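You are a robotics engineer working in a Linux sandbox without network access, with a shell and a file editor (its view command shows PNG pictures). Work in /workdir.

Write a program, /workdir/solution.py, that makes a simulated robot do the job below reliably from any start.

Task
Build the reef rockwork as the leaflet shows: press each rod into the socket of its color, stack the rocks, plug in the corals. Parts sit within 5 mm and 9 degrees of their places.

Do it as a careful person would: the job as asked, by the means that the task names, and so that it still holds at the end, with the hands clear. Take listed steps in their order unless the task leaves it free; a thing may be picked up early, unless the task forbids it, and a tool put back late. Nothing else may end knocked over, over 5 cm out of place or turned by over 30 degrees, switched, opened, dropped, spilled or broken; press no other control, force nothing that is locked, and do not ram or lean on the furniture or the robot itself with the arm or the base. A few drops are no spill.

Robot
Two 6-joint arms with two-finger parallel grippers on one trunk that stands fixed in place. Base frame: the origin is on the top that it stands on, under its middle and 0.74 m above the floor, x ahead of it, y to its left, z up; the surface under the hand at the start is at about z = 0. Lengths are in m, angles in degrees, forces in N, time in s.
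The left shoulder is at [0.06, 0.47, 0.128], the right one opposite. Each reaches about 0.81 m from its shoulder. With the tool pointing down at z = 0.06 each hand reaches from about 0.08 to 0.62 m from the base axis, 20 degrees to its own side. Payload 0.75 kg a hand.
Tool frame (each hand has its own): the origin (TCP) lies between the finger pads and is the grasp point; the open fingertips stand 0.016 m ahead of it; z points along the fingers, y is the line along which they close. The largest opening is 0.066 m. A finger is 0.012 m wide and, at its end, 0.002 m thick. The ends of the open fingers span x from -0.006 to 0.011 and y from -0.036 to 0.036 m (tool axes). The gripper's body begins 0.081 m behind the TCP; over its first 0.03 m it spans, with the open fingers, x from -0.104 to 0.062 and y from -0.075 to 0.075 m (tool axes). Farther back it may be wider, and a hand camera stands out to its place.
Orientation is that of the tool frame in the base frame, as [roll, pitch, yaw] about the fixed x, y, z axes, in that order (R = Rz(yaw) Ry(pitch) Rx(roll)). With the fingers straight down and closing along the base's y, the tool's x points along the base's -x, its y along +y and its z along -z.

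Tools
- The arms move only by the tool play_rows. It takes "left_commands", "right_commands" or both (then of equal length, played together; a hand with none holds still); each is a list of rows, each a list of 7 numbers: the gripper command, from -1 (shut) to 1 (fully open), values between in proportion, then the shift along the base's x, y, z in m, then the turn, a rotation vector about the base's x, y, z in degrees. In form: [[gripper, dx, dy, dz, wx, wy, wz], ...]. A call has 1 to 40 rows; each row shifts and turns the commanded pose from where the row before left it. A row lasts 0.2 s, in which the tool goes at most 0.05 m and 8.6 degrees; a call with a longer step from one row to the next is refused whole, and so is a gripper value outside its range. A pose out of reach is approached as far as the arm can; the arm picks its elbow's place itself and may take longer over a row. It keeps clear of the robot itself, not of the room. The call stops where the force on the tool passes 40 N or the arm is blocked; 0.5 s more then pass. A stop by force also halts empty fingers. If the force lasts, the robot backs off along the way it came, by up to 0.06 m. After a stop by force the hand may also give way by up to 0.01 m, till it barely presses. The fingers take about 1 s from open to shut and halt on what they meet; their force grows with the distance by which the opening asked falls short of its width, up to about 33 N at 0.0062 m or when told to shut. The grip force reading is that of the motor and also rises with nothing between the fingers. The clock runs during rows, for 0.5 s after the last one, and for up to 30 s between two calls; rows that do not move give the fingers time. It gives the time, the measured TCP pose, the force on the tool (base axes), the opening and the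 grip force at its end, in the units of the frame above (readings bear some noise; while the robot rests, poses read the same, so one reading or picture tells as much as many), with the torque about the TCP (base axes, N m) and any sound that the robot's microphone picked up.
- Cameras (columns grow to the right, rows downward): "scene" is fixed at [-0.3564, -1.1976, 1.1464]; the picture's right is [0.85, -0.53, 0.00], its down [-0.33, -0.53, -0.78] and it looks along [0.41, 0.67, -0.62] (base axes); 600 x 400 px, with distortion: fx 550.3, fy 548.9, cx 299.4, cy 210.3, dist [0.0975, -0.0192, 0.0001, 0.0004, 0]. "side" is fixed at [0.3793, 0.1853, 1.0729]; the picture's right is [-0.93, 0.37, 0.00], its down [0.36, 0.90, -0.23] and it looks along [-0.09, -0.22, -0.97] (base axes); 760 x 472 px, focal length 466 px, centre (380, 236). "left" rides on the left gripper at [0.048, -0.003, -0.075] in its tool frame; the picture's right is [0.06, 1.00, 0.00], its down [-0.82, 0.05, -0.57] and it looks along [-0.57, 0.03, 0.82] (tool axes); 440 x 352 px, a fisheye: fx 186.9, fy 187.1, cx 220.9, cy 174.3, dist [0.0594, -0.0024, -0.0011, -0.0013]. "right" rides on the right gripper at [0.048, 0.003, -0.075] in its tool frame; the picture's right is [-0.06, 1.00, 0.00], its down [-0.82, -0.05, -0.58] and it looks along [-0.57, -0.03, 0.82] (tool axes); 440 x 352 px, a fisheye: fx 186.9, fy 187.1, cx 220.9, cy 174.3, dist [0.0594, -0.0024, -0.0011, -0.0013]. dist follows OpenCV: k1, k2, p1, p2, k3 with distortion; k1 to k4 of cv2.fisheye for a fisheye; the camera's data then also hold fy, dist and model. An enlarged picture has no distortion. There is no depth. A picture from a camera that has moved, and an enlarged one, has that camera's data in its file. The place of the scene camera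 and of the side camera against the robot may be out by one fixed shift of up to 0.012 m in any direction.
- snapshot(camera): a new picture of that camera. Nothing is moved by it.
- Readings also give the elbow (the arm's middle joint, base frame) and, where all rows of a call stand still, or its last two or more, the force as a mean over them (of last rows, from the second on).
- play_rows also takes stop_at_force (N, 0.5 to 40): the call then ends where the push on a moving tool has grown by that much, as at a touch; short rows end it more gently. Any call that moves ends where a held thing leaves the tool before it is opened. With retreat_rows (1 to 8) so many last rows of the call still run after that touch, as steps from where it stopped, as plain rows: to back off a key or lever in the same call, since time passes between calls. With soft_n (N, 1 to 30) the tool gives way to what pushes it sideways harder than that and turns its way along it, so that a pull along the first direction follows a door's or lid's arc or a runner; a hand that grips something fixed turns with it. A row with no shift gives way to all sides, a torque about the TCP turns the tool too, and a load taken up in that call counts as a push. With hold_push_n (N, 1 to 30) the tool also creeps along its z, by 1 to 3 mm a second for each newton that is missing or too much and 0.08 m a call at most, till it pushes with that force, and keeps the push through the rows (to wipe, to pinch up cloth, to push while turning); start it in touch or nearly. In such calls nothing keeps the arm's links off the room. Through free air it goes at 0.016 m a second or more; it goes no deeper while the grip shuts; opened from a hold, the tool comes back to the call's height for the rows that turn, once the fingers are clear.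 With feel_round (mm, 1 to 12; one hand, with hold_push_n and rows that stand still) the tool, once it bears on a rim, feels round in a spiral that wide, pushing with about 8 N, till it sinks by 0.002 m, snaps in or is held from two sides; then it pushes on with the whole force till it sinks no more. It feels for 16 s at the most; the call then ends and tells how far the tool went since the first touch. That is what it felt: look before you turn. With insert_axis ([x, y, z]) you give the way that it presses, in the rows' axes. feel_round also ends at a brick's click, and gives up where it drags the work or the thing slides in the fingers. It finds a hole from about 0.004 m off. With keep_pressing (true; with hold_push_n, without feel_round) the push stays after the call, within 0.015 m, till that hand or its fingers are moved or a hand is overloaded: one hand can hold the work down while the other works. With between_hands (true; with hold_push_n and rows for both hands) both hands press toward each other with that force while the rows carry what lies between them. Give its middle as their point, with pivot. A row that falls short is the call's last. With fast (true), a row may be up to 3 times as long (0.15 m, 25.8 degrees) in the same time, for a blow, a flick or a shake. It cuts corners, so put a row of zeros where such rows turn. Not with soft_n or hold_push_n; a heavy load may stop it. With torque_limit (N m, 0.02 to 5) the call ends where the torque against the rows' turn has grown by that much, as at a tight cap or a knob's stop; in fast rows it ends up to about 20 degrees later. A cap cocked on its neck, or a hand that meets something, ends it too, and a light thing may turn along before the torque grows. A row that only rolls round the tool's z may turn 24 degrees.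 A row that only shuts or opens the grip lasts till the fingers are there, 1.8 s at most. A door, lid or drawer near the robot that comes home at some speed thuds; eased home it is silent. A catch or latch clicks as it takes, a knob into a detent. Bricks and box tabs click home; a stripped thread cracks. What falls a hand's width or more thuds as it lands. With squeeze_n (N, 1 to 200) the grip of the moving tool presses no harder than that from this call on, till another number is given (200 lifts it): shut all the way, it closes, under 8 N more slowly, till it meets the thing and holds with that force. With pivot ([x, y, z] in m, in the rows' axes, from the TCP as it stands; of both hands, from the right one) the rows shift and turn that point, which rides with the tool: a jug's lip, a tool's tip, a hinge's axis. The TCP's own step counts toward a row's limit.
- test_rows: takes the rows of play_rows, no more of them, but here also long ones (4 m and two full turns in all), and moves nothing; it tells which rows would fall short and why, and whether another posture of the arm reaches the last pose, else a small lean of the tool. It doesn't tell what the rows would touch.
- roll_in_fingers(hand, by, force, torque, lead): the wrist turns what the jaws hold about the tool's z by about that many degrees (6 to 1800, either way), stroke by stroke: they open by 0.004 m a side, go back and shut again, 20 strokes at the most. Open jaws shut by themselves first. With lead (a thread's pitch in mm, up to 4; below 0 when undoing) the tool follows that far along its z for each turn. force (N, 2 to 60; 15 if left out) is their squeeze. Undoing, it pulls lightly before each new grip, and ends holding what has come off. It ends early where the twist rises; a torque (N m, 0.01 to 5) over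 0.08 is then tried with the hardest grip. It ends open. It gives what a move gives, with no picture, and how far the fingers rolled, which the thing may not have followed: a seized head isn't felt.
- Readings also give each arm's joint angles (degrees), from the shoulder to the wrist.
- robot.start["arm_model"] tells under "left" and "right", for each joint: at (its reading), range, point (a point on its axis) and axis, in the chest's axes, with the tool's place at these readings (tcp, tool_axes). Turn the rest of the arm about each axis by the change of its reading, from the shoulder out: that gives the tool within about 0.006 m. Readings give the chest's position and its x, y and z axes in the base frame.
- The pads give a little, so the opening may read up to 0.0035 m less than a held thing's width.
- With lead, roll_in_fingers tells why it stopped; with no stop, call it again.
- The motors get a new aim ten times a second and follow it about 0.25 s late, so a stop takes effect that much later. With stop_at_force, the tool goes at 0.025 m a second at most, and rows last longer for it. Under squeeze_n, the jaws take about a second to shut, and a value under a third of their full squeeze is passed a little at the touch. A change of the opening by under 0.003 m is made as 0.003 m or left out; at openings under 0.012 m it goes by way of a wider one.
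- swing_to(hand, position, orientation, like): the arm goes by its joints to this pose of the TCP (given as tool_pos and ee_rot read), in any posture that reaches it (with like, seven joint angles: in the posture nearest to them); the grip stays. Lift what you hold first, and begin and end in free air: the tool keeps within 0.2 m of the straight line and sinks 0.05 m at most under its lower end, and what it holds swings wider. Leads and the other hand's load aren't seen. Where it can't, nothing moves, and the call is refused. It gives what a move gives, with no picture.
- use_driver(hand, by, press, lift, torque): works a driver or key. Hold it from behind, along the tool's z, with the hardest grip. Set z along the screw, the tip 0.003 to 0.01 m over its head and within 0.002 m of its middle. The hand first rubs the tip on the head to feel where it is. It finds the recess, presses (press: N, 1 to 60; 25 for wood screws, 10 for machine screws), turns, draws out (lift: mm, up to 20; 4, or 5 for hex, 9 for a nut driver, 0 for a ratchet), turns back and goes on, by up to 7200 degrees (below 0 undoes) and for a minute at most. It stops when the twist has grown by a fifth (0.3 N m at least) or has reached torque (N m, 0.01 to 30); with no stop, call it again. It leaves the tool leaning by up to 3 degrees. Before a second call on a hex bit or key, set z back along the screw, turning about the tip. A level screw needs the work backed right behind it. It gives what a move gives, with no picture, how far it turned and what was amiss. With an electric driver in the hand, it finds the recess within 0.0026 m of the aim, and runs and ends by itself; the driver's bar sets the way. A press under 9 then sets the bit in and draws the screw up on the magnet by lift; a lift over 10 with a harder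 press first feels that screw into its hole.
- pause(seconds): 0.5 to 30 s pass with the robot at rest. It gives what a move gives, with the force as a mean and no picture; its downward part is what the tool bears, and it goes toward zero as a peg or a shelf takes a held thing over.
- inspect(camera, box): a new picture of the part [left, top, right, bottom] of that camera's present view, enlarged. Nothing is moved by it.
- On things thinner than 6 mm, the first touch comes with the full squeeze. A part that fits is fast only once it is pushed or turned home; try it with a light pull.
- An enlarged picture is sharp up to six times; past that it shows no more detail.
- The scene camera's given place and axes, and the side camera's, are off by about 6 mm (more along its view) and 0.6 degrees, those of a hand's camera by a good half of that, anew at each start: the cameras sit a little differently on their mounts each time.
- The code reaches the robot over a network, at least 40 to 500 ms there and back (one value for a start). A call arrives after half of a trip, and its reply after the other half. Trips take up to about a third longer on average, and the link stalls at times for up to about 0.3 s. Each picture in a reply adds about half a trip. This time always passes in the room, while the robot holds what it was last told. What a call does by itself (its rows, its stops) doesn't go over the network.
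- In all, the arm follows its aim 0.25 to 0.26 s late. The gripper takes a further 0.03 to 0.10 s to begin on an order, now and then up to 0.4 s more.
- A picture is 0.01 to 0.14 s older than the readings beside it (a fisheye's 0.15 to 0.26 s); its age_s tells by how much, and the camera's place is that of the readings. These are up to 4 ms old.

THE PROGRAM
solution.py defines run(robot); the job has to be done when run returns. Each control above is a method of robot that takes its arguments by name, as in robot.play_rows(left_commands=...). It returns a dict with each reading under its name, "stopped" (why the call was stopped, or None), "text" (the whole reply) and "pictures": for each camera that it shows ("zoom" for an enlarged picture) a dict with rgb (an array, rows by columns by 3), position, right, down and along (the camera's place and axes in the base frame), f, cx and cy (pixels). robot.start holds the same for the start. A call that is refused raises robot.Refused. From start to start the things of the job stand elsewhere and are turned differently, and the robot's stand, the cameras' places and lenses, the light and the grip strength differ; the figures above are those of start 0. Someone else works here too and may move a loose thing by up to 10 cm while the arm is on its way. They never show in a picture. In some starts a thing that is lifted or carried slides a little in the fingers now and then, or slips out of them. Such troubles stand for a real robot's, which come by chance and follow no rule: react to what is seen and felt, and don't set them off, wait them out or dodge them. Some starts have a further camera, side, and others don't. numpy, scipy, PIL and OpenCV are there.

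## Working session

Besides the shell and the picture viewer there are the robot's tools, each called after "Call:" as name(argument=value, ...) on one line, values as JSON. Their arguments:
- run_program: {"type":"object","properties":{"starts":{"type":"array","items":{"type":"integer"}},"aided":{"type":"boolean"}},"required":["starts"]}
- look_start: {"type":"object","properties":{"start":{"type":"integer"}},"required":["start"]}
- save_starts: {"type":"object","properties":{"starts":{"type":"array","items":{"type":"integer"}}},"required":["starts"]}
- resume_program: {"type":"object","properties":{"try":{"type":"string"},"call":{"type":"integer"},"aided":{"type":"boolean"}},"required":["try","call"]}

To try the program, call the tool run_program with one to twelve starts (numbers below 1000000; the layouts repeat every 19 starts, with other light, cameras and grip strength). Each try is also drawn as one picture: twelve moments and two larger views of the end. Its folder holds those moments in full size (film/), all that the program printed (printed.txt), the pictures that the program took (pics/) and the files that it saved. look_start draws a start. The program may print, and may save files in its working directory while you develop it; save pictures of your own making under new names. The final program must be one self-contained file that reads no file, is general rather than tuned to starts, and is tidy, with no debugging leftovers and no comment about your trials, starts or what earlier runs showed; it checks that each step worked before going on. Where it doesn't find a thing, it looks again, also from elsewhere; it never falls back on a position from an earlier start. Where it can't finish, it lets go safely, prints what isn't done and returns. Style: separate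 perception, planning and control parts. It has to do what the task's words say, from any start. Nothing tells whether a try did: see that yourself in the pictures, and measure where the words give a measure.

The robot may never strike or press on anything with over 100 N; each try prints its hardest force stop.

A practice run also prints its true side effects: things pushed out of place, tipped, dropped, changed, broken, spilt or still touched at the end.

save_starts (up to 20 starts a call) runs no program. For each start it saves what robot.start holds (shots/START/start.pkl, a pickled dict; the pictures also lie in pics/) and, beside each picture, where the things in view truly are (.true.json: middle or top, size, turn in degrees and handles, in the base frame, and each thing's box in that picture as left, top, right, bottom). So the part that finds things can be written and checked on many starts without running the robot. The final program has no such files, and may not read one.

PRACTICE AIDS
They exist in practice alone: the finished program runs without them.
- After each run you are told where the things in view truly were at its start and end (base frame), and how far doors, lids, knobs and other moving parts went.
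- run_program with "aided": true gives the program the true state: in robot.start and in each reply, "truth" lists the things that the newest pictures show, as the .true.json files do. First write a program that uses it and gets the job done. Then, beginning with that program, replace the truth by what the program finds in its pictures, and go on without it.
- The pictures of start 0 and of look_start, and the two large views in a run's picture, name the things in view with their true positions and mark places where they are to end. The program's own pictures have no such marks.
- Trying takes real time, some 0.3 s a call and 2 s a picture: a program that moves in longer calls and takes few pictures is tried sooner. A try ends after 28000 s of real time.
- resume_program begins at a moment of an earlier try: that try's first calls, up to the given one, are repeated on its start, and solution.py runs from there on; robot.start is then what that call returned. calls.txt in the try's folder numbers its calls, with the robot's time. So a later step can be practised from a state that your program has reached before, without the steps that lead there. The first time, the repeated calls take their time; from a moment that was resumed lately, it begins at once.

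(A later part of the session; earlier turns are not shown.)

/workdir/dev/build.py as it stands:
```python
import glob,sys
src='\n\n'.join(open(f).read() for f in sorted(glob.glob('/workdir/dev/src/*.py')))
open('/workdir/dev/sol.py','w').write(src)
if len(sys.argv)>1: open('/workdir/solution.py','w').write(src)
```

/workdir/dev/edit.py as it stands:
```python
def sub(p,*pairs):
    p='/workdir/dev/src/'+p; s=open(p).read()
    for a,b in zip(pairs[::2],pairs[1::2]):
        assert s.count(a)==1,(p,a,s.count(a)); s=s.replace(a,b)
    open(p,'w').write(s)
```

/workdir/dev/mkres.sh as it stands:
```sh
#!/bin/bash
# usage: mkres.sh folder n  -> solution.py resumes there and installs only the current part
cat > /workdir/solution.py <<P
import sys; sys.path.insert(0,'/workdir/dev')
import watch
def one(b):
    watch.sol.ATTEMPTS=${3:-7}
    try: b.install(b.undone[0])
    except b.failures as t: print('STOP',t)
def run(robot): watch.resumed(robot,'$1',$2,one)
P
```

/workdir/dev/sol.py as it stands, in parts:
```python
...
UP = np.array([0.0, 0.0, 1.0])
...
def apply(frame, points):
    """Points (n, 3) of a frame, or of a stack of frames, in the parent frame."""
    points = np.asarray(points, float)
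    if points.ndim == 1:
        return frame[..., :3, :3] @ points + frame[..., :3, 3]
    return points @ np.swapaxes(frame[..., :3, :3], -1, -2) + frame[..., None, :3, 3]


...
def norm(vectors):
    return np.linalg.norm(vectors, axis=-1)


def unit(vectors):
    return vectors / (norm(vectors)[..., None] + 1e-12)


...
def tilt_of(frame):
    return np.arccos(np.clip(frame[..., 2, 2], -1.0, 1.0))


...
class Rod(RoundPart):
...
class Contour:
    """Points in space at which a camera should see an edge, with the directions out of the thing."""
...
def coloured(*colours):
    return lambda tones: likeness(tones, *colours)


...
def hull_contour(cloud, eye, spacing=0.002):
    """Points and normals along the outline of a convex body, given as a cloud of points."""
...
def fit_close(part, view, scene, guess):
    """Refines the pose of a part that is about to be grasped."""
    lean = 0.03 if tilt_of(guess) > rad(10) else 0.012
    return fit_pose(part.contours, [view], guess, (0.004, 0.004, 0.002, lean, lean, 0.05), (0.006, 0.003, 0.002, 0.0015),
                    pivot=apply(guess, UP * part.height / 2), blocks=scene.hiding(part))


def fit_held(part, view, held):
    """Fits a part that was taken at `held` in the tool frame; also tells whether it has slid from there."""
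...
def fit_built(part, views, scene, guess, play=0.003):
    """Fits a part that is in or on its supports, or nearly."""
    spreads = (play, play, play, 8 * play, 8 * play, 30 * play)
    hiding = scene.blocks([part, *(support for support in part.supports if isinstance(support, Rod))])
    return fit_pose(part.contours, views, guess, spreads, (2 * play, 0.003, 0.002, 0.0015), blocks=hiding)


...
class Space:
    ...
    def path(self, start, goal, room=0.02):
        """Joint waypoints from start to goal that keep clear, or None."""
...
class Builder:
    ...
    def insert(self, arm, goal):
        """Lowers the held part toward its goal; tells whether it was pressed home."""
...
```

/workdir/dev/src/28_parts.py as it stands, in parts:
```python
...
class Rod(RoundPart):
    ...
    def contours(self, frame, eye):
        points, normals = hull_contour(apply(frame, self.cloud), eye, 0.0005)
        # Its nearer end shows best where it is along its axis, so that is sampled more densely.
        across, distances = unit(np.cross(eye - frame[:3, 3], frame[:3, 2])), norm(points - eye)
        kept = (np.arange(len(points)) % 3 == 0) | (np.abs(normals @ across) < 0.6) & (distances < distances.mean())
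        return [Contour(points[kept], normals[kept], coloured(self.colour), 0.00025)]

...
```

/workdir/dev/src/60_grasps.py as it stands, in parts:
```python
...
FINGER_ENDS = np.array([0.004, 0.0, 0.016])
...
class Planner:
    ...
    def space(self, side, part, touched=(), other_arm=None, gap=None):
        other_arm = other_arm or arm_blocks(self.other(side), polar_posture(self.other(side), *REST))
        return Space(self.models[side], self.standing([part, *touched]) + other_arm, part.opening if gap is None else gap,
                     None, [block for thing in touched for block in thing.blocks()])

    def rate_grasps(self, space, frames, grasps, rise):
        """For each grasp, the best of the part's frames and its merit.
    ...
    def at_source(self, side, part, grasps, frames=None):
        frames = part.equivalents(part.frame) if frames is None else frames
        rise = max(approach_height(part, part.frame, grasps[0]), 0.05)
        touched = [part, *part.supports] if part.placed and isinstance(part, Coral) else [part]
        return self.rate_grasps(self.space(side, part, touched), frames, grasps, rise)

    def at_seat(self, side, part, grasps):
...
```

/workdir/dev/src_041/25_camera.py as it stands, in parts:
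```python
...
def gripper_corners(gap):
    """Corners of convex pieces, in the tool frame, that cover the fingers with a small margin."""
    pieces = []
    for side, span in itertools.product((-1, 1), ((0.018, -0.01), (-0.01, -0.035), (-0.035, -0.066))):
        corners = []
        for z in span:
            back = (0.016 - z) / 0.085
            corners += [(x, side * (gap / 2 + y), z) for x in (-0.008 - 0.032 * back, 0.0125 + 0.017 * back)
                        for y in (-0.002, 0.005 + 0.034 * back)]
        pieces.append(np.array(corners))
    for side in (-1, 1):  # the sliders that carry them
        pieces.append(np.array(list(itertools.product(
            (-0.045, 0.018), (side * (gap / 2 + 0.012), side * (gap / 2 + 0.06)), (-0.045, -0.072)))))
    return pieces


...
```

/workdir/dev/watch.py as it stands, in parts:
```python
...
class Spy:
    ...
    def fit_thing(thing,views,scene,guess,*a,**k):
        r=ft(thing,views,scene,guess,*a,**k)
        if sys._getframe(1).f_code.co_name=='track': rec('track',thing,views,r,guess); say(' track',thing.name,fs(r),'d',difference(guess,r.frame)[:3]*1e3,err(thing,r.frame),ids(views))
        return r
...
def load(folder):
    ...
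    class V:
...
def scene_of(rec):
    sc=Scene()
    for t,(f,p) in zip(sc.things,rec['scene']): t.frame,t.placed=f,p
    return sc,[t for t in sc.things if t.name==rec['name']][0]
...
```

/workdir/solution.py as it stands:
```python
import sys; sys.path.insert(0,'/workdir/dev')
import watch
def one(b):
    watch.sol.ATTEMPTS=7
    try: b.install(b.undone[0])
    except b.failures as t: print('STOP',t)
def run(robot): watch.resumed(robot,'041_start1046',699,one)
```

```bash
cd /workdir && python3 - <<'E'
import sys; sys.path.insert(0,'dev')
from edit import sub
sub('25_camera.py','for y in (-0.002, 0.005 + 0.034 * back)]','for y in (-0.002 + 0.0045 * back, 0.005 + 0.034 * back)]')
sub('60_grasps.py','''        return self.rate_grasps(self.space(side, part, touched), frames, grasps, rise)
''','''        frames, merits = self.rate_grasps(self.space(side, part, touched), frames, grasps, rise)
        above_ground = apply(frames @ grasps, FINGER_ENDS)[:, 2] > apply(part.frame, part.cloud)[:, 2].min()
        return frames, np.where(above_ground, merits, -np.inf)
''')
E
python3 dev/build.py; python3 /tmp/vh.py 041_start1049 99 124 139 149 129 143; cat dev/src/30_view.py | sed -n 30,92p
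```

```text
        """The screens are blocks that were in the way; the load is a cloud of points in the tool frame."""
        self.rgb, self.lens, self.model = picture["rgb"], Lens(picture), model
        self.gap, self.screens, self.load = gap, screens, load
        self.motors = model.given.solve(camera_of(picture) @ inverse(model.given_mount))

    @property
    def camera(self):
        return self.model.camera(self.motors)

    @property
    def eye(self):
        return self.camera[:3, 3]

    @property
    def tool(self):
        return self.model.forward(self.motors + self.model.offsets)

    @cached_property
    def tones(self):
        return tones_of(cv2.GaussianBlur(self.rgb, (0, 0), 0.6)) + self.model.cast

    @cached_property
    def clear(self):
        return self.model.clear_pixels(self.lens, self.gap, self.load)

    def silhouette(self, clouds):
        return self.lens.silhouette([apply(inverse(self.camera), cloud) for cloud in clouds])

    def project(self, points):
        return self.lens.project(apply(inverse(self.camera), points))

    def grain(self, point):
        """The size of a pixel at a point."""
        return norm(point - self.eye) / self.lens.focal[0]

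    def rays(self, pixels):
        return self.lens.rays(pixels) @ self.camera[:3, :3].T

    def on_level(self, pixels, height):
        """Where the pixels' rays meet a horizontal plane."""
        rays = self.rays(pixels)
        return self.eye + rays * ((height - self.eye[2]) / np.minimum(rays[..., 2:], -1e-3))

    def sample(self, image, pixels):
        """Values of an image of this view at an (n, m, 2) array of pixels; zero outside it."""
        pixels = np.clip(pixels - 0.5, -9, 9999).astype(np.float32)
        return cv2.remap(np.asarray(image, np.float32), pixels, None, cv2.INTER_LINEAR)

    def shows(self, pixels):
        return self.sample(self.clear, pixels) > 0.99


def colour_cast(views):
    """What brings the table's tone in one camera's pictures to its reference."""
    spots = np.stack(np.meshgrid(np.arange(0.1, 0.45, 0.01), np.arange(-0.55, 0.55, 0.01), [0.0]), -1)[:, :, 0]
    tones = []
    for view in views:
        pixels = view.project(spots)
        steep = norm(spots[..., :2] - view.eye[:2]) < 0.8 * view.eye[2]
        tones.append(tones_of(view.sample(view.rgb, pixels))[view.shows(pixels) & steep])
    tones = np.vstack(tones)
    greener = tones[:, :2].sum(axis=1) < np.percentile(tones[:, :2].sum(axis=1), 75)
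    return np.float32(TONES["table"] - np.median(tones[greener], axis=0))
```

View /tmp/a.png

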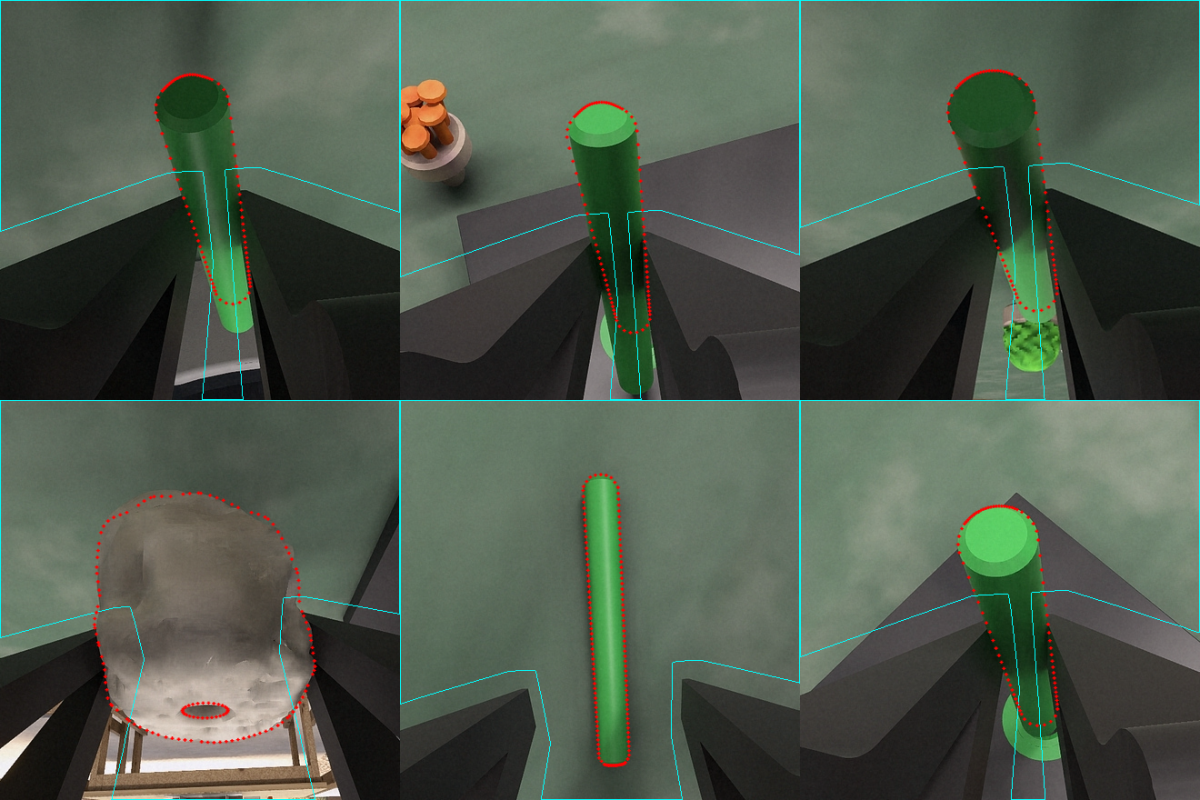

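```bash
cd /workdir && cat > /tmp/hr.py <<'E'
import sys,glob; sys.path.insert(0,'/workdir/dev')
from watch import *
import sol
def contours(self, frame, eye):
    points, normals = hull_contour(apply(frame, self.cloud), eye, 0.0005)
    across = unit(np.cross(eye - frame[:3, 3], frame[:3, 2]))
    kept = (np.arange(len(points)) % 3 == 0) | (np.abs(normals @ across) < 0.6)
    return [Contour(points[kept], normals[kept], coloured(self.colour), 0.00025)]
old=Rod.contours
rows=[]
for f in sys.argv[1:]:
    L=load(f)
    for r in L['fits']:
        if r['kind']=='held' and 'rod' in r['name']:
            sc,p=scene_of(r); v=L['V'][r['views'][0]]; t=r['truth'].get(p.name)
            if t is None: continue
            fits=[r['fit']]
            for c in (old,contours):
                Rod.contours=c; fits.append(fit_held(p,v,r['guess'])[0])
            tt=min(t['tilt'],180-t['tilt'])
            e=[min(np.degrees(tilt_of(x.frame)),180-np.degrees(tilt_of(x.frame)))-tt for x in fits]
            d=[norm(x.frame[:3,3]-fits[0].frame[:3,3])*1e3 for x in fits[1:]]
            z=[(apply(x.frame,UP*p.height/2)[2]-t['centre'][2])*1e3 for x in fits]
            rows.append((np.abs(e),d,f,r['n'],p.name,r['views'][0],np.round(e),np.round(z,1),np.round([x.agreement for x in fits],2)))
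np.set_printoptions(precision=2)
E=np.array([r[0] for r in rows]); D=np.array([r[1] for r in rows]); print(len(rows),E.mean(0),np.percentile(E,95,axis=0),'shift',np.percentile(D,[50,90,99],axis=0).T)
for r in sorted(rows,key=lambda r:-max(r[1]))[:22]: print(*r[2:],np.round(r[1],1))
E
time python3 /tmp/hr.py $(cd runs; ls -d 036* 037* 038* 041*)
```

```text
176 [1.78 0.92 0.67] [11.67  3.01  1.48] shift [[ 0.06  1.97 19.6 ]
 [ 0.1   9.52 19.61]]
041_start1049 422 green rod 125 [-16.   1.   1.] [1.9 0.5 0.5] [1. 1. 1.] [20.  19.9]
041_start1049 428 green rod 126 [16. -0. -1.] [-7.4  0.6  0.3] [1.   0.98 0.98] [19.9 19.7]
041_start1049 412 green rod 123 [-15.   1.   1.] [ 1.1 -0.  -0. ] [1. 1. 1.] [19.5 19.6]
041_start1049 414 green rod 124 [-15.   1.   1.] [1.5 0.1 0.1] [1. 1. 1.] [19.4 19.4]
041_start1049 400 green rod 121 [-13.   1.   1.] [ 1.3 -0.1 -0.2] [1. 1. 1.] [17.3 17.4]
041_start1049 402 green rod 122 [-13.   1.   1.] [ 1.3 -0.  -0. ] [1. 1. 1.] [17.2 17.2]
041_start1049 390 green rod 119 [-12. -11.   2.] [ 1.2  1.2 -0.2] [1. 1. 1.] [ 1.1 16.4]
041_start1049 392 green rod 120 [-12.   1.   1.] [1.2 0.1 0.1] [1. 1. 1.] [16.3 16.4]
041_start1049 378 green rod 117 [-12.   1.   1.] [ 1.4  0.  -0.2] [1. 1. 1.] [15.5 15.5]
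041_start1049 380 green rod 118 [-12.   1.   1.] [ 1.1 -0.2 -0.2] [1. 1. 1.] [15.4 15.5]
041_start1049 357 green rod 112 [-11.   1.   1.] [ 1.2 -0.2 -0.2] [1. 1. 1.] [15.1 15.2]
041_start1049 368 green rod 116 [-10. -10.   1.] [1.8 1.8 0.6] [1.   0.98 1.  ] [ 0.5 15. ]
041_start1049 346 green rod 110 [-10. -10.   1.] [1.3 1.3 0.2] [1.   0.98 1.  ] [ 0.4 13.6]
041_start1049 348 green rod 111 [-8. -8.  2.] [ 1.6  1.6 -0.2] [1.   0.96 1.  ] [ 0.4 13.5]
041_start1049 338 green rod 109 [-8. -7.  1.] [1.5 1.5 0.5] [1.   0.98 1.  ] [ 0.6 11.7]
041_start1049 336 green rod 108 [-8.  1.  1.] [ 0.8 -0.4 -0.4] [1. 1. 1.] [11.6 11.7]
041_start1049 314 green rod 104 [-7. -7.  1.] [1.4 1.3 0.5] [1.   0.98 1.  ] [ 0.6 10.3]
041_start1049 316 green rod 105 [-7.  1.  1.] [0.8 0.  0. ] [1. 1. 1.] [10.3 10.3]
041_start1049 296 green rod 99 [-7. -0. -0.] [-5.6 -1.8 -1.8] [1. 1. 1.] [8.7 8.8]
037_start1026 218 green rod 65 [0. 2. 2.] [-5.1 -1.7 -1.7] [0.76 0.79 0.76] [3.9 4.1]
041_start1044 282 yellow rod 93 [1. 1. 2.] [-0.3 -0.3 -2.3] [0.88 0.89 0.89] [0.  3.8]
037_start1026 200 green rod 64 [-1.  1.  2.] [-4.9 -1.7 -1.7] [1.   0.98 0.98] [3.7 3.6]
real	0m13.962s
user	0m13.404s
sys	0m0.725s
```

```bash
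cd /workdir && python3 - <<'E'
import sys; sys.path.insert(0,'dev')
from edit import sub
sub('28_parts.py','''        # Its nearer end shows best where it is along its axis, so that is sampled more densely.
        across, distances = unit(np.cross(eye - frame[:3, 3], frame[:3, 2])), norm(points - eye)
        kept = (np.arange(len(points)) % 3 == 0) | (np.abs(normals @ across) < 0.6) & (distances < distances.mean())
''','''        # Only its ends show where it is along its axis, so they are sampled more densely.
        across = unit(np.cross(eye - frame[:3, 3], frame[:3, 2]))
        kept = (np.arange(len(points)) % 3 == 0) | (np.abs(normals @ across) < 0.6)
''')
E
python3 dev/build.py; cat > /tmp/hr2.py <<'E'
import sys,glob; sys.path.insert(0,'/workdir/dev')
from watch import *
import collections
R=collections.defaultdict(list)
for f in sys.argv[1:]:
    L=load(f)
    for r in L['fits']:
        if not r['fit']: continue
        kind=r['name'].split()[-1]
        if r['kind']=='held' and kind!='rod' or r['kind']=='close' or r['kind'] in('built','track') and kind=='rod' and len(r['views'])==2:
            sc,p=scene_of(r); V=L['V'][r['views']]; v=V[0]; t=r['truth'].get(p.name)
            if t is None: continue
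            new=fit_held(p,v,r['guess'])[0] if r['kind']=='held' else fit_close(p,v,sc,r['guess']) if r['kind']=='close' else fit_built(p,V,sc,r['guess']) if r['kind']=='built' else fit_thing(p,V,sc,r['guess'])
            m=lambda x:apply(x.frame,UP*p.height/2)
            R[r['kind'],kind].append((norm(m(new)-m(r['fit']))*1e3,new.agreement-r['fit'].agreement,norm(m(new)-t['centre'])*1e3-norm(m(r['fit'])-t['centre'])*1e3,f,r['n'],r['views']))
np.set_printoptions(precision=2)
for k,v in R.items():
    a=np.array([x[:3] for x in v]); print(k,len(v),'shift',np.percentile(a[:,0],[50,95,100]),'dagree',np.percentile(a[:,1],[0,5,50]),'derr',a[:,2].mean().round(2),np.percentile(a[:,2],[0,100]),max(v,key=lambda x:x[2])[3:])
E
time python3 /tmp/hr2.py $(cd runs; ls -d 037* 038* 041_start1049 041_start1046)
```

```text
('track', 'rod') 103 shift [0.1  0.49 2.42] dagree [-0.04 -0.02  0.  ] derr 0.02 [-1.03  2.33] ('037_start1018', 76, [33, 34])
('close', 'rod') 55 shift [0.02 0.1  4.18] dagree [-0.02  0.    0.  ] derr -0.04 [-2.51  0.1 ] ('037_start1026', 187, [59])
('built', 'rod') 163 shift [0.02 0.16 0.34] dagree [-0.03 -0.01  0.  ] derr 0.0 [-0.27  0.26] ('037_start1020', 341, [100, 101])
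('close', 'rock') 122 shift [0.02 0.13 2.49] dagree [-0.01 -0.01  0.  ] derr -0.01 [-0.66  0.3 ] ('041_start1049', 835, [228])
('held', 'rock') 228 shift [0.04 0.15 2.97] dagree [-0.04 -0.02  0.  ] derr -0.02 [-2.69  0.29] ('041_start1046', 443, [141])
('close', 'coral') 50 shift [0.01 0.2  4.19] dagree [-0.02 -0.01  0.  ] derr -0.05 [-2.69  0.09] ('037_start1019', 559, [152])
('held', 'coral') 95 shift [0.03 0.24 2.96] dagree [-0.07 -0.04  0.  ] derr 0.0 [-2.42  2.08] ('038_start1041', 545, [146])
real	1m9.203s
user	1m8.968s
sys	0m0.701s
```

```bash
cd /workdir
dev/mkres.sh 041_start1044 932 5
```

```text
(no output)
```

Call:
resume_program(try="041_start1044", call=932, aided=true)

```text
start 1044: the program ran to its end; ended at 1974 s after 200 calls; force stops 0; side effects: none; picture: runs/044_start1044/film.png
truly, at the start (base frame, m): rock base plate middle [0.166, 0.048, 0.009], turned -93.0 degrees; white rock middle [0.107, -0.173, 0.021], turned 20.0 degrees; beige rock middle [0.391, -0.448, 0.021], turned -41.0 degrees; purple rock middle [-0.003, -0.174, 0.025], turned -171.0 degrees; pink rock middle [0.358, -0.009, 0.016], turned -157.0 degrees; grey rock middle [0.47, 0.386, 0.018], turned 121.0 degrees; long arch rock middle [0.338, 0.194, 0.015], turned -96.0 degrees; teal staghorn coral middle [0.228, -0.474, 0.028], turned 23.0 degrees; orange polyp coral middle [0.204, -0.349, 0.019], turned -87.0 degrees; green brain coral middle [0.345, -0.271, 0.032], turned 145.0 degrees; orange rod middle [0.189, 0.32, 0.06], turned -115.0 degrees; yellow rod middle [0.165, 0.27, 0.044], turned -115.0 degrees; green rod middle [0.212, 0.369, 0.051], turned -115.0 degrees; frag holder middle [0.389, -0.215, 0.014], turned -110.0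 degrees; rod holder middle [0.189, 0.32, 0.014], turned -115.0 degrees; leaflet middle [0.612, 0.046, 0.133], turned -95.0 degrees
truly, at the end (base frame, m): rock base plate middle [0.166, 0.048, 0.009], turned -93.0 degrees; white rock middle [0.169, 0.143, 0.039], turned -92.0 degrees; beige rock middle [0.164, 0.032, 0.039], turned -93.0 degrees; purple rock middle [0.161, -0.056, 0.043], turned -93.0 degrees; pink rock middle [0.173, 0.142, 0.106], turned -95.0 degrees; grey rock middle [0.161, -0.058, 0.086], turned -95.0 degrees; long arch rock middle [0.168, 0.087, 0.075], turned -94.0 degrees; teal staghorn coral middle [0.172, 0.142, 0.135], turned -149.0 degrees; orange polyp coral middle [0.165, 0.031, 0.094], turned -51.0 degrees; green brain coral middle [0.16, -0.058, 0.111], turned -56.0 degrees; orange rod middle [0.171, 0.143, 0.056], turned -140.0 degrees; yellow rod middle [0.165, 0.033, 0.04], turned 119.0 degrees; frag holder middle [0.389, -0.215, 0.014], turned -110.0 degrees; rod holder middle [0.187, 0.32, 0.014], turned -116.0 degrees
1013 green brain coral: its place is out of reach with this grip
1022 green brain coral: it is not where it was
calls 1132 real 1616 cpu 42
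```

```bash
cd /workdir && cut -c1-330 runs/044_start1044/trace.txt | grep -v "END.*ro[cd]" | head -70
```

```text
 932    0 == green brain coral real 1218
 966 1689 locate green brain coral a0.90 s1.00 n393 err [-0.   2.4  0.2] tilt 107/103 5s 
 966 1689  plugged green brain coral None [0, 1, 2, 3, 4, 5, 6, 7, 8, 9, 10, 11, 12, 13, 14, 15]
 966 1689  carry left pitch 100 roll 0  1s
 971 1709  track green brain coral a0.91 s1.00 n193 d [ 0.6  0.3 -2.5] err [-0.1  2.7 -0.8] tilt 103/103 [16, 17]
 971 1709  track plate a0.50 s0.15 n186 d [-8.3  1.1  0. ] err [-7.5  2.7  0. ] tilt 0/0 yaw 1 [16, 17]
 971 1709  carry left pitch 100 roll 0  1s
 974 1715  close a0.94 s1.00 n98 d [0.4 0.1 0.3] err [ 0.3  2.9 -0.2] tilt 103/103 18
 978 1722  settle [0.9 1.3 0.5]
 982 1727  SLID
 982 1727  held a1.00 s0.48 n46 gap 24.2 d [ 1.7 -0.4 -2.1] [-0.1 -0.6 -0.9] err [0.9 3.8 2.1] tilt 102/101 19
 986 1734  plate a0.93 s0.20 n294 err [0.9 1.6 0. ] tilt 0/0 yaw 1 [20, 21]
 986 1734  built grey rock a0.93 s0.88 n242 d [0. 0. 0.] err [ 0.4  1.3 -0.2] tilt 0/0 yaw 1 [20, 21]
 989 1738  held a0.59 s0.47 n46 gap 24.2 d [ 0.4  0.1 -0.1] [0.  0.3 0.1] err [ 3.9  3.2 -2.3] tilt 1/1 23
 991 1743  settle [-0.7 -0.1  0.9]
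1001 1753  down [-0.7 -0.1 19.9] 0:2(-0.7 0.3 17.4) 0:2(-1.0 0.6 15.2) 0:1(-0.8 0.8 13.5) 0:3(-0.5 0.3 10.7) 0:5(-0.0 -0.3 10.6) 5:11(-0.1 -0.4 10.5) 10:14(0.2 -0.6 10.4) 15:15(3.2 0.4 8.0) 15:16(9.6 1.6 1.8) 0:-1(9.7 2.0 1.9)
1003 1755  SLID
1003 1755  held a0.88 s0.54 n58 gap 24.2 d [-15.3   0.  -16.2] [-0.  34.1 -0.1] err [8.1 3.2 4.8] tilt 33/39 24
1005 1757  built grey rock a0.83 s0.69 n76 d [-0.  -0.1  0.3] err [0.4 1.2 0. ] tilt 0/0 yaw 2 [25]
1005 1757  built grey rock a0.54 s0.76 n84 d [1.1 1.4 0. ] err [1.6 2.7 8.8] tilt 0/0 yaw 2 [25]
1006 1757  held a0.80 s0.56 n59 gap 24.2 d [ 0.1 -0.  -0.1] [ 0.  -0.2  0. ] err [8.3 3.5 4.9] tilt 33/38 26
1011 1766  down [  0.    0.  118.9] 0:1(-0.3 0.4 114.7) 0:2(0.1 0.2 111.0) 0:3(-0.0 0.3 109.5) 0:5(0.1 0.3 109.5) 0:-1(0.1 0.3 109.5)
1012 1768 ** moved green brain coral [0.157, -0.058, 0.123] -90.0 39 -> [0.324, -0.034, 0.014] 120.0 95
1013 1770 PRINT green brain coral: its place is out of reach with this grip
1016 1774 == green brain coral real 1372
1016 1774  carry right pitch 30 roll 0  1s
1022 1795  track green brain coral a0.13 s0.99 n191 d [-0.8 -1.7  2.4] err [-154.8  -18.1  114.5] tilt 35/103 [27, 28]
1022 1795 locate green brain coral None  0s [27, 28]
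1022 1795 PRINT green brain coral: it is not where it was
1025 1801 == green brain coral real 1393
1059 1850 locate green brain coral a0.90 s0.94 n378 err [0.4 3.6 1. ] tilt 102/103 5s 
1059 1850  plugged green brain coral None [29, 30, 31, 32, 33, 34, 35, 36, 37, 38, 39, 40, 41, 42, 43, 44]
1059 1850  carry right pitch 100 roll 0  1s
1063 1866  track green brain coral a0.91 s1.00 n192 d [ 1.3  0.9 -1.7] err [ 1.7  4.4 -0.8] tilt 102/103 [45, 46]
1063 1866  track plate a0.65 s0.57 n685 d [ 0.6 -0.  -0. ] err [1.4 1.6 0. ] tilt 0/0 yaw 0 [45, 46]
1063 1866 locate plate None  1s [45, 46]
1063 1866  track holder a0.98 s0.18 n41 d [-1.4 -0.6  0. ]  [45, 46]
1063 1866  carry right pitch 100 roll 0  1s
1066 1873  close a0.97 s1.00 n99 d [ 0.9 -0.9  0.7] err [ 2.6  4.  -0.2] tilt 102/103 47
1069 1878  settle [-0.2  0.5 -0.2]
1073 1884  held a1.00 s0.49 n48 gap 24.2 d [ 0.1  0.2 -0.9] [-0.  -0.2  0.1] err [3.  3.6 1.2] tilt 102/101 48
1077 1890  plate a0.87 s0.20 n283 err [0.3 1.4 0. ] tilt 0/0 yaw 1 [49, 50]
1077 1890  built grey rock a0.86 s0.91 n251 d [0.3 0.  0.9] err [1.1 1.1 0.7] tilt 0/0 yaw 2 [49, 50]
1080 1894  held a0.81 s0.48 n47 gap 24.2 d [ 0.7  0.1 -0.6] [-0.  -0.3 -0.1] err [ 3.   2.1 -1.1] tilt 1/1 52
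1082 1898  settle [ 0.3 -0.8  0.1]
1092 1909  down [ 0.3 -0.8 19.1] 0:1(0.8 -0.0 15.2) 0:2(0.7 -0.4 12.1) 0:2(0.6 -0.4 9.6) 0:6(0.8 -0.4 9.6) 5:10(0.5 -0.3 8.1) 5:11(0.6 -0.2 8.1) 10:14(0.9 -0.3 7.4) 15:22(0.8 -0.3 7.4) 20:28(0.8 -0.3 7.4) 0:-1(1.0 -0.2 7.4)
1093 1909  SLID
1093 1909  held a0.81 s0.58 n62 gap 24.2 d [-15.4  -0.1  -6.6] [ 0.  32.8  0.1] err [0.8 3.8 9.6] tilt 33/0 53
1095 1911  built grey rock a0.49 s0.62 n68 d [0.  0.1 0. ] err [ 1.1  1.3 -5.3] tilt 0/0 yaw 2 [54]
1095 1911  built grey rock a0.78 s0.74 n81 d [ 0.2  0.2 -1.3] err [1.3 1.3 2.3] tilt 0/0 yaw 2 [54]
1102 1923  plugged green brain coral a0.92 s0.87 n151 d [ -0.1  -0.2 -14. ] err [ 2.   2.  -0.3] tilt 0/1 [55, 56]
1102 1923  plate a0.83 s0.34 n477 err [0.7 1.3 0. ] tilt 0/0 yaw 1 [55, 56]
1102 1923  check False 0.3 8.2 0.3 TRUE [ 1.2 -0.4  8.5] t1
1102 1923 == green brain coral real 1539
1102 1923  carry left pitch 20 roll 0  1s
1105 1938  close a1.00 s1.00 n81 d [-0.8  0.5  0.5] err [1.2 2.5 0.2] tilt 0/1 57
1108 1943  settle [-0.   1.   1.1]
1126 1965  down [-0.1  0.4  8.7] 0:4(0.2 0.1 8.8) 5:10(0.3 0.0 8.6) 10:12(0.0 1.4 7.0) 10:10(0.1 1.1 6.2) 15:17(-0.1 1.7 1.1) 10:16(0.0 1.4 1.1) 15:21(-0.1 0.9 1.2) 20:23(-0.1 0.7 1.0) 25:26(-0.1 0.7 0.9) 27:30(-0.1 0.7 0.8) 0:1(0.0 0.8 1.1)
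1132 1974  plugged green brain coral a0.96 s0.84 n141 d [-0.2  0.1 -0.7] err [ 1.3  2.3 -0. ] tilt 0/0 [58, 59]
1132 1974  check True 0.3 0.5 0.3 TRUE [ 1.2 -0.4  0.5] t0
1132 1974 END teal staghorn coral [0.8 1.1 0.5] t0
1132 1974 END orange polyp coral [ 2.  -0.1  0. ] t2
1132 1974 END green brain coral [ 1.2 -0.4  0.5] t0
```

```bash
cd /workdir && ls && ls dev dev/src && wc -l dev/src/*.py
```

```text
dev
pics
runs
shots
solution.py
start0
dev:
__pycache__
base.py
build.py
c19.png
c334.png
cal19.pkl
cal271.pkl
cal334.pkl
data
edit.py
errfit.py
exp_crude.py
exp_shapes.py
fallback_031.py
fit_007_start10.pkl
fit_007_start12.pkl
harness.py
keepout.py
kin.py
kin2.py
lay.py
lay.txt
learn.py
m.png
m19.png
m2.png
m334.png
mkres.sh
mont.py
platefit.py
plot.py
ringdata.py
run_chaos.py
run_shove.py
run_watch.py
shapes.pkl
sol.py
src
src_041
src_topple
sx.py
t.py
t2.py
t3.py
t4.py
t5.py
t6.py
tplan.py
watch.py
zc.py

dev/src:
00_head.py
10_kit.py
20_geometry.py
22_block.py
25_camera.py
28_parts.py
30_view.py
35_contour.py
40_plate.py
45_search.py
47_track.py
50_space.py
55_looks.py
60_grasps.py
70_arm.py
75_crew.py
80_job.py
    13 dev/src/00_head.py
    71 dev/src/10_kit.py
   164 dev/src/20_geometry.py
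    39 dev/src/22_block.py
   141 dev/src/25_camera.py
   376 dev/src/28_parts.py
    92 dev/src/30_view.py
   150 dev/src/35_contour.py
    90 dev/src/40_plate.py
   133 dev/src/45_search.py
   118 dev/src/47_track.py
   138 dev/src/50_space.py
    79 dev/src/55_looks.py
   347 dev/src/60_grasps.py
   222 dev/src/70_arm.py
   150 dev/src/75_crew.py
   371 dev/src/80_job.py
  2694 total
```

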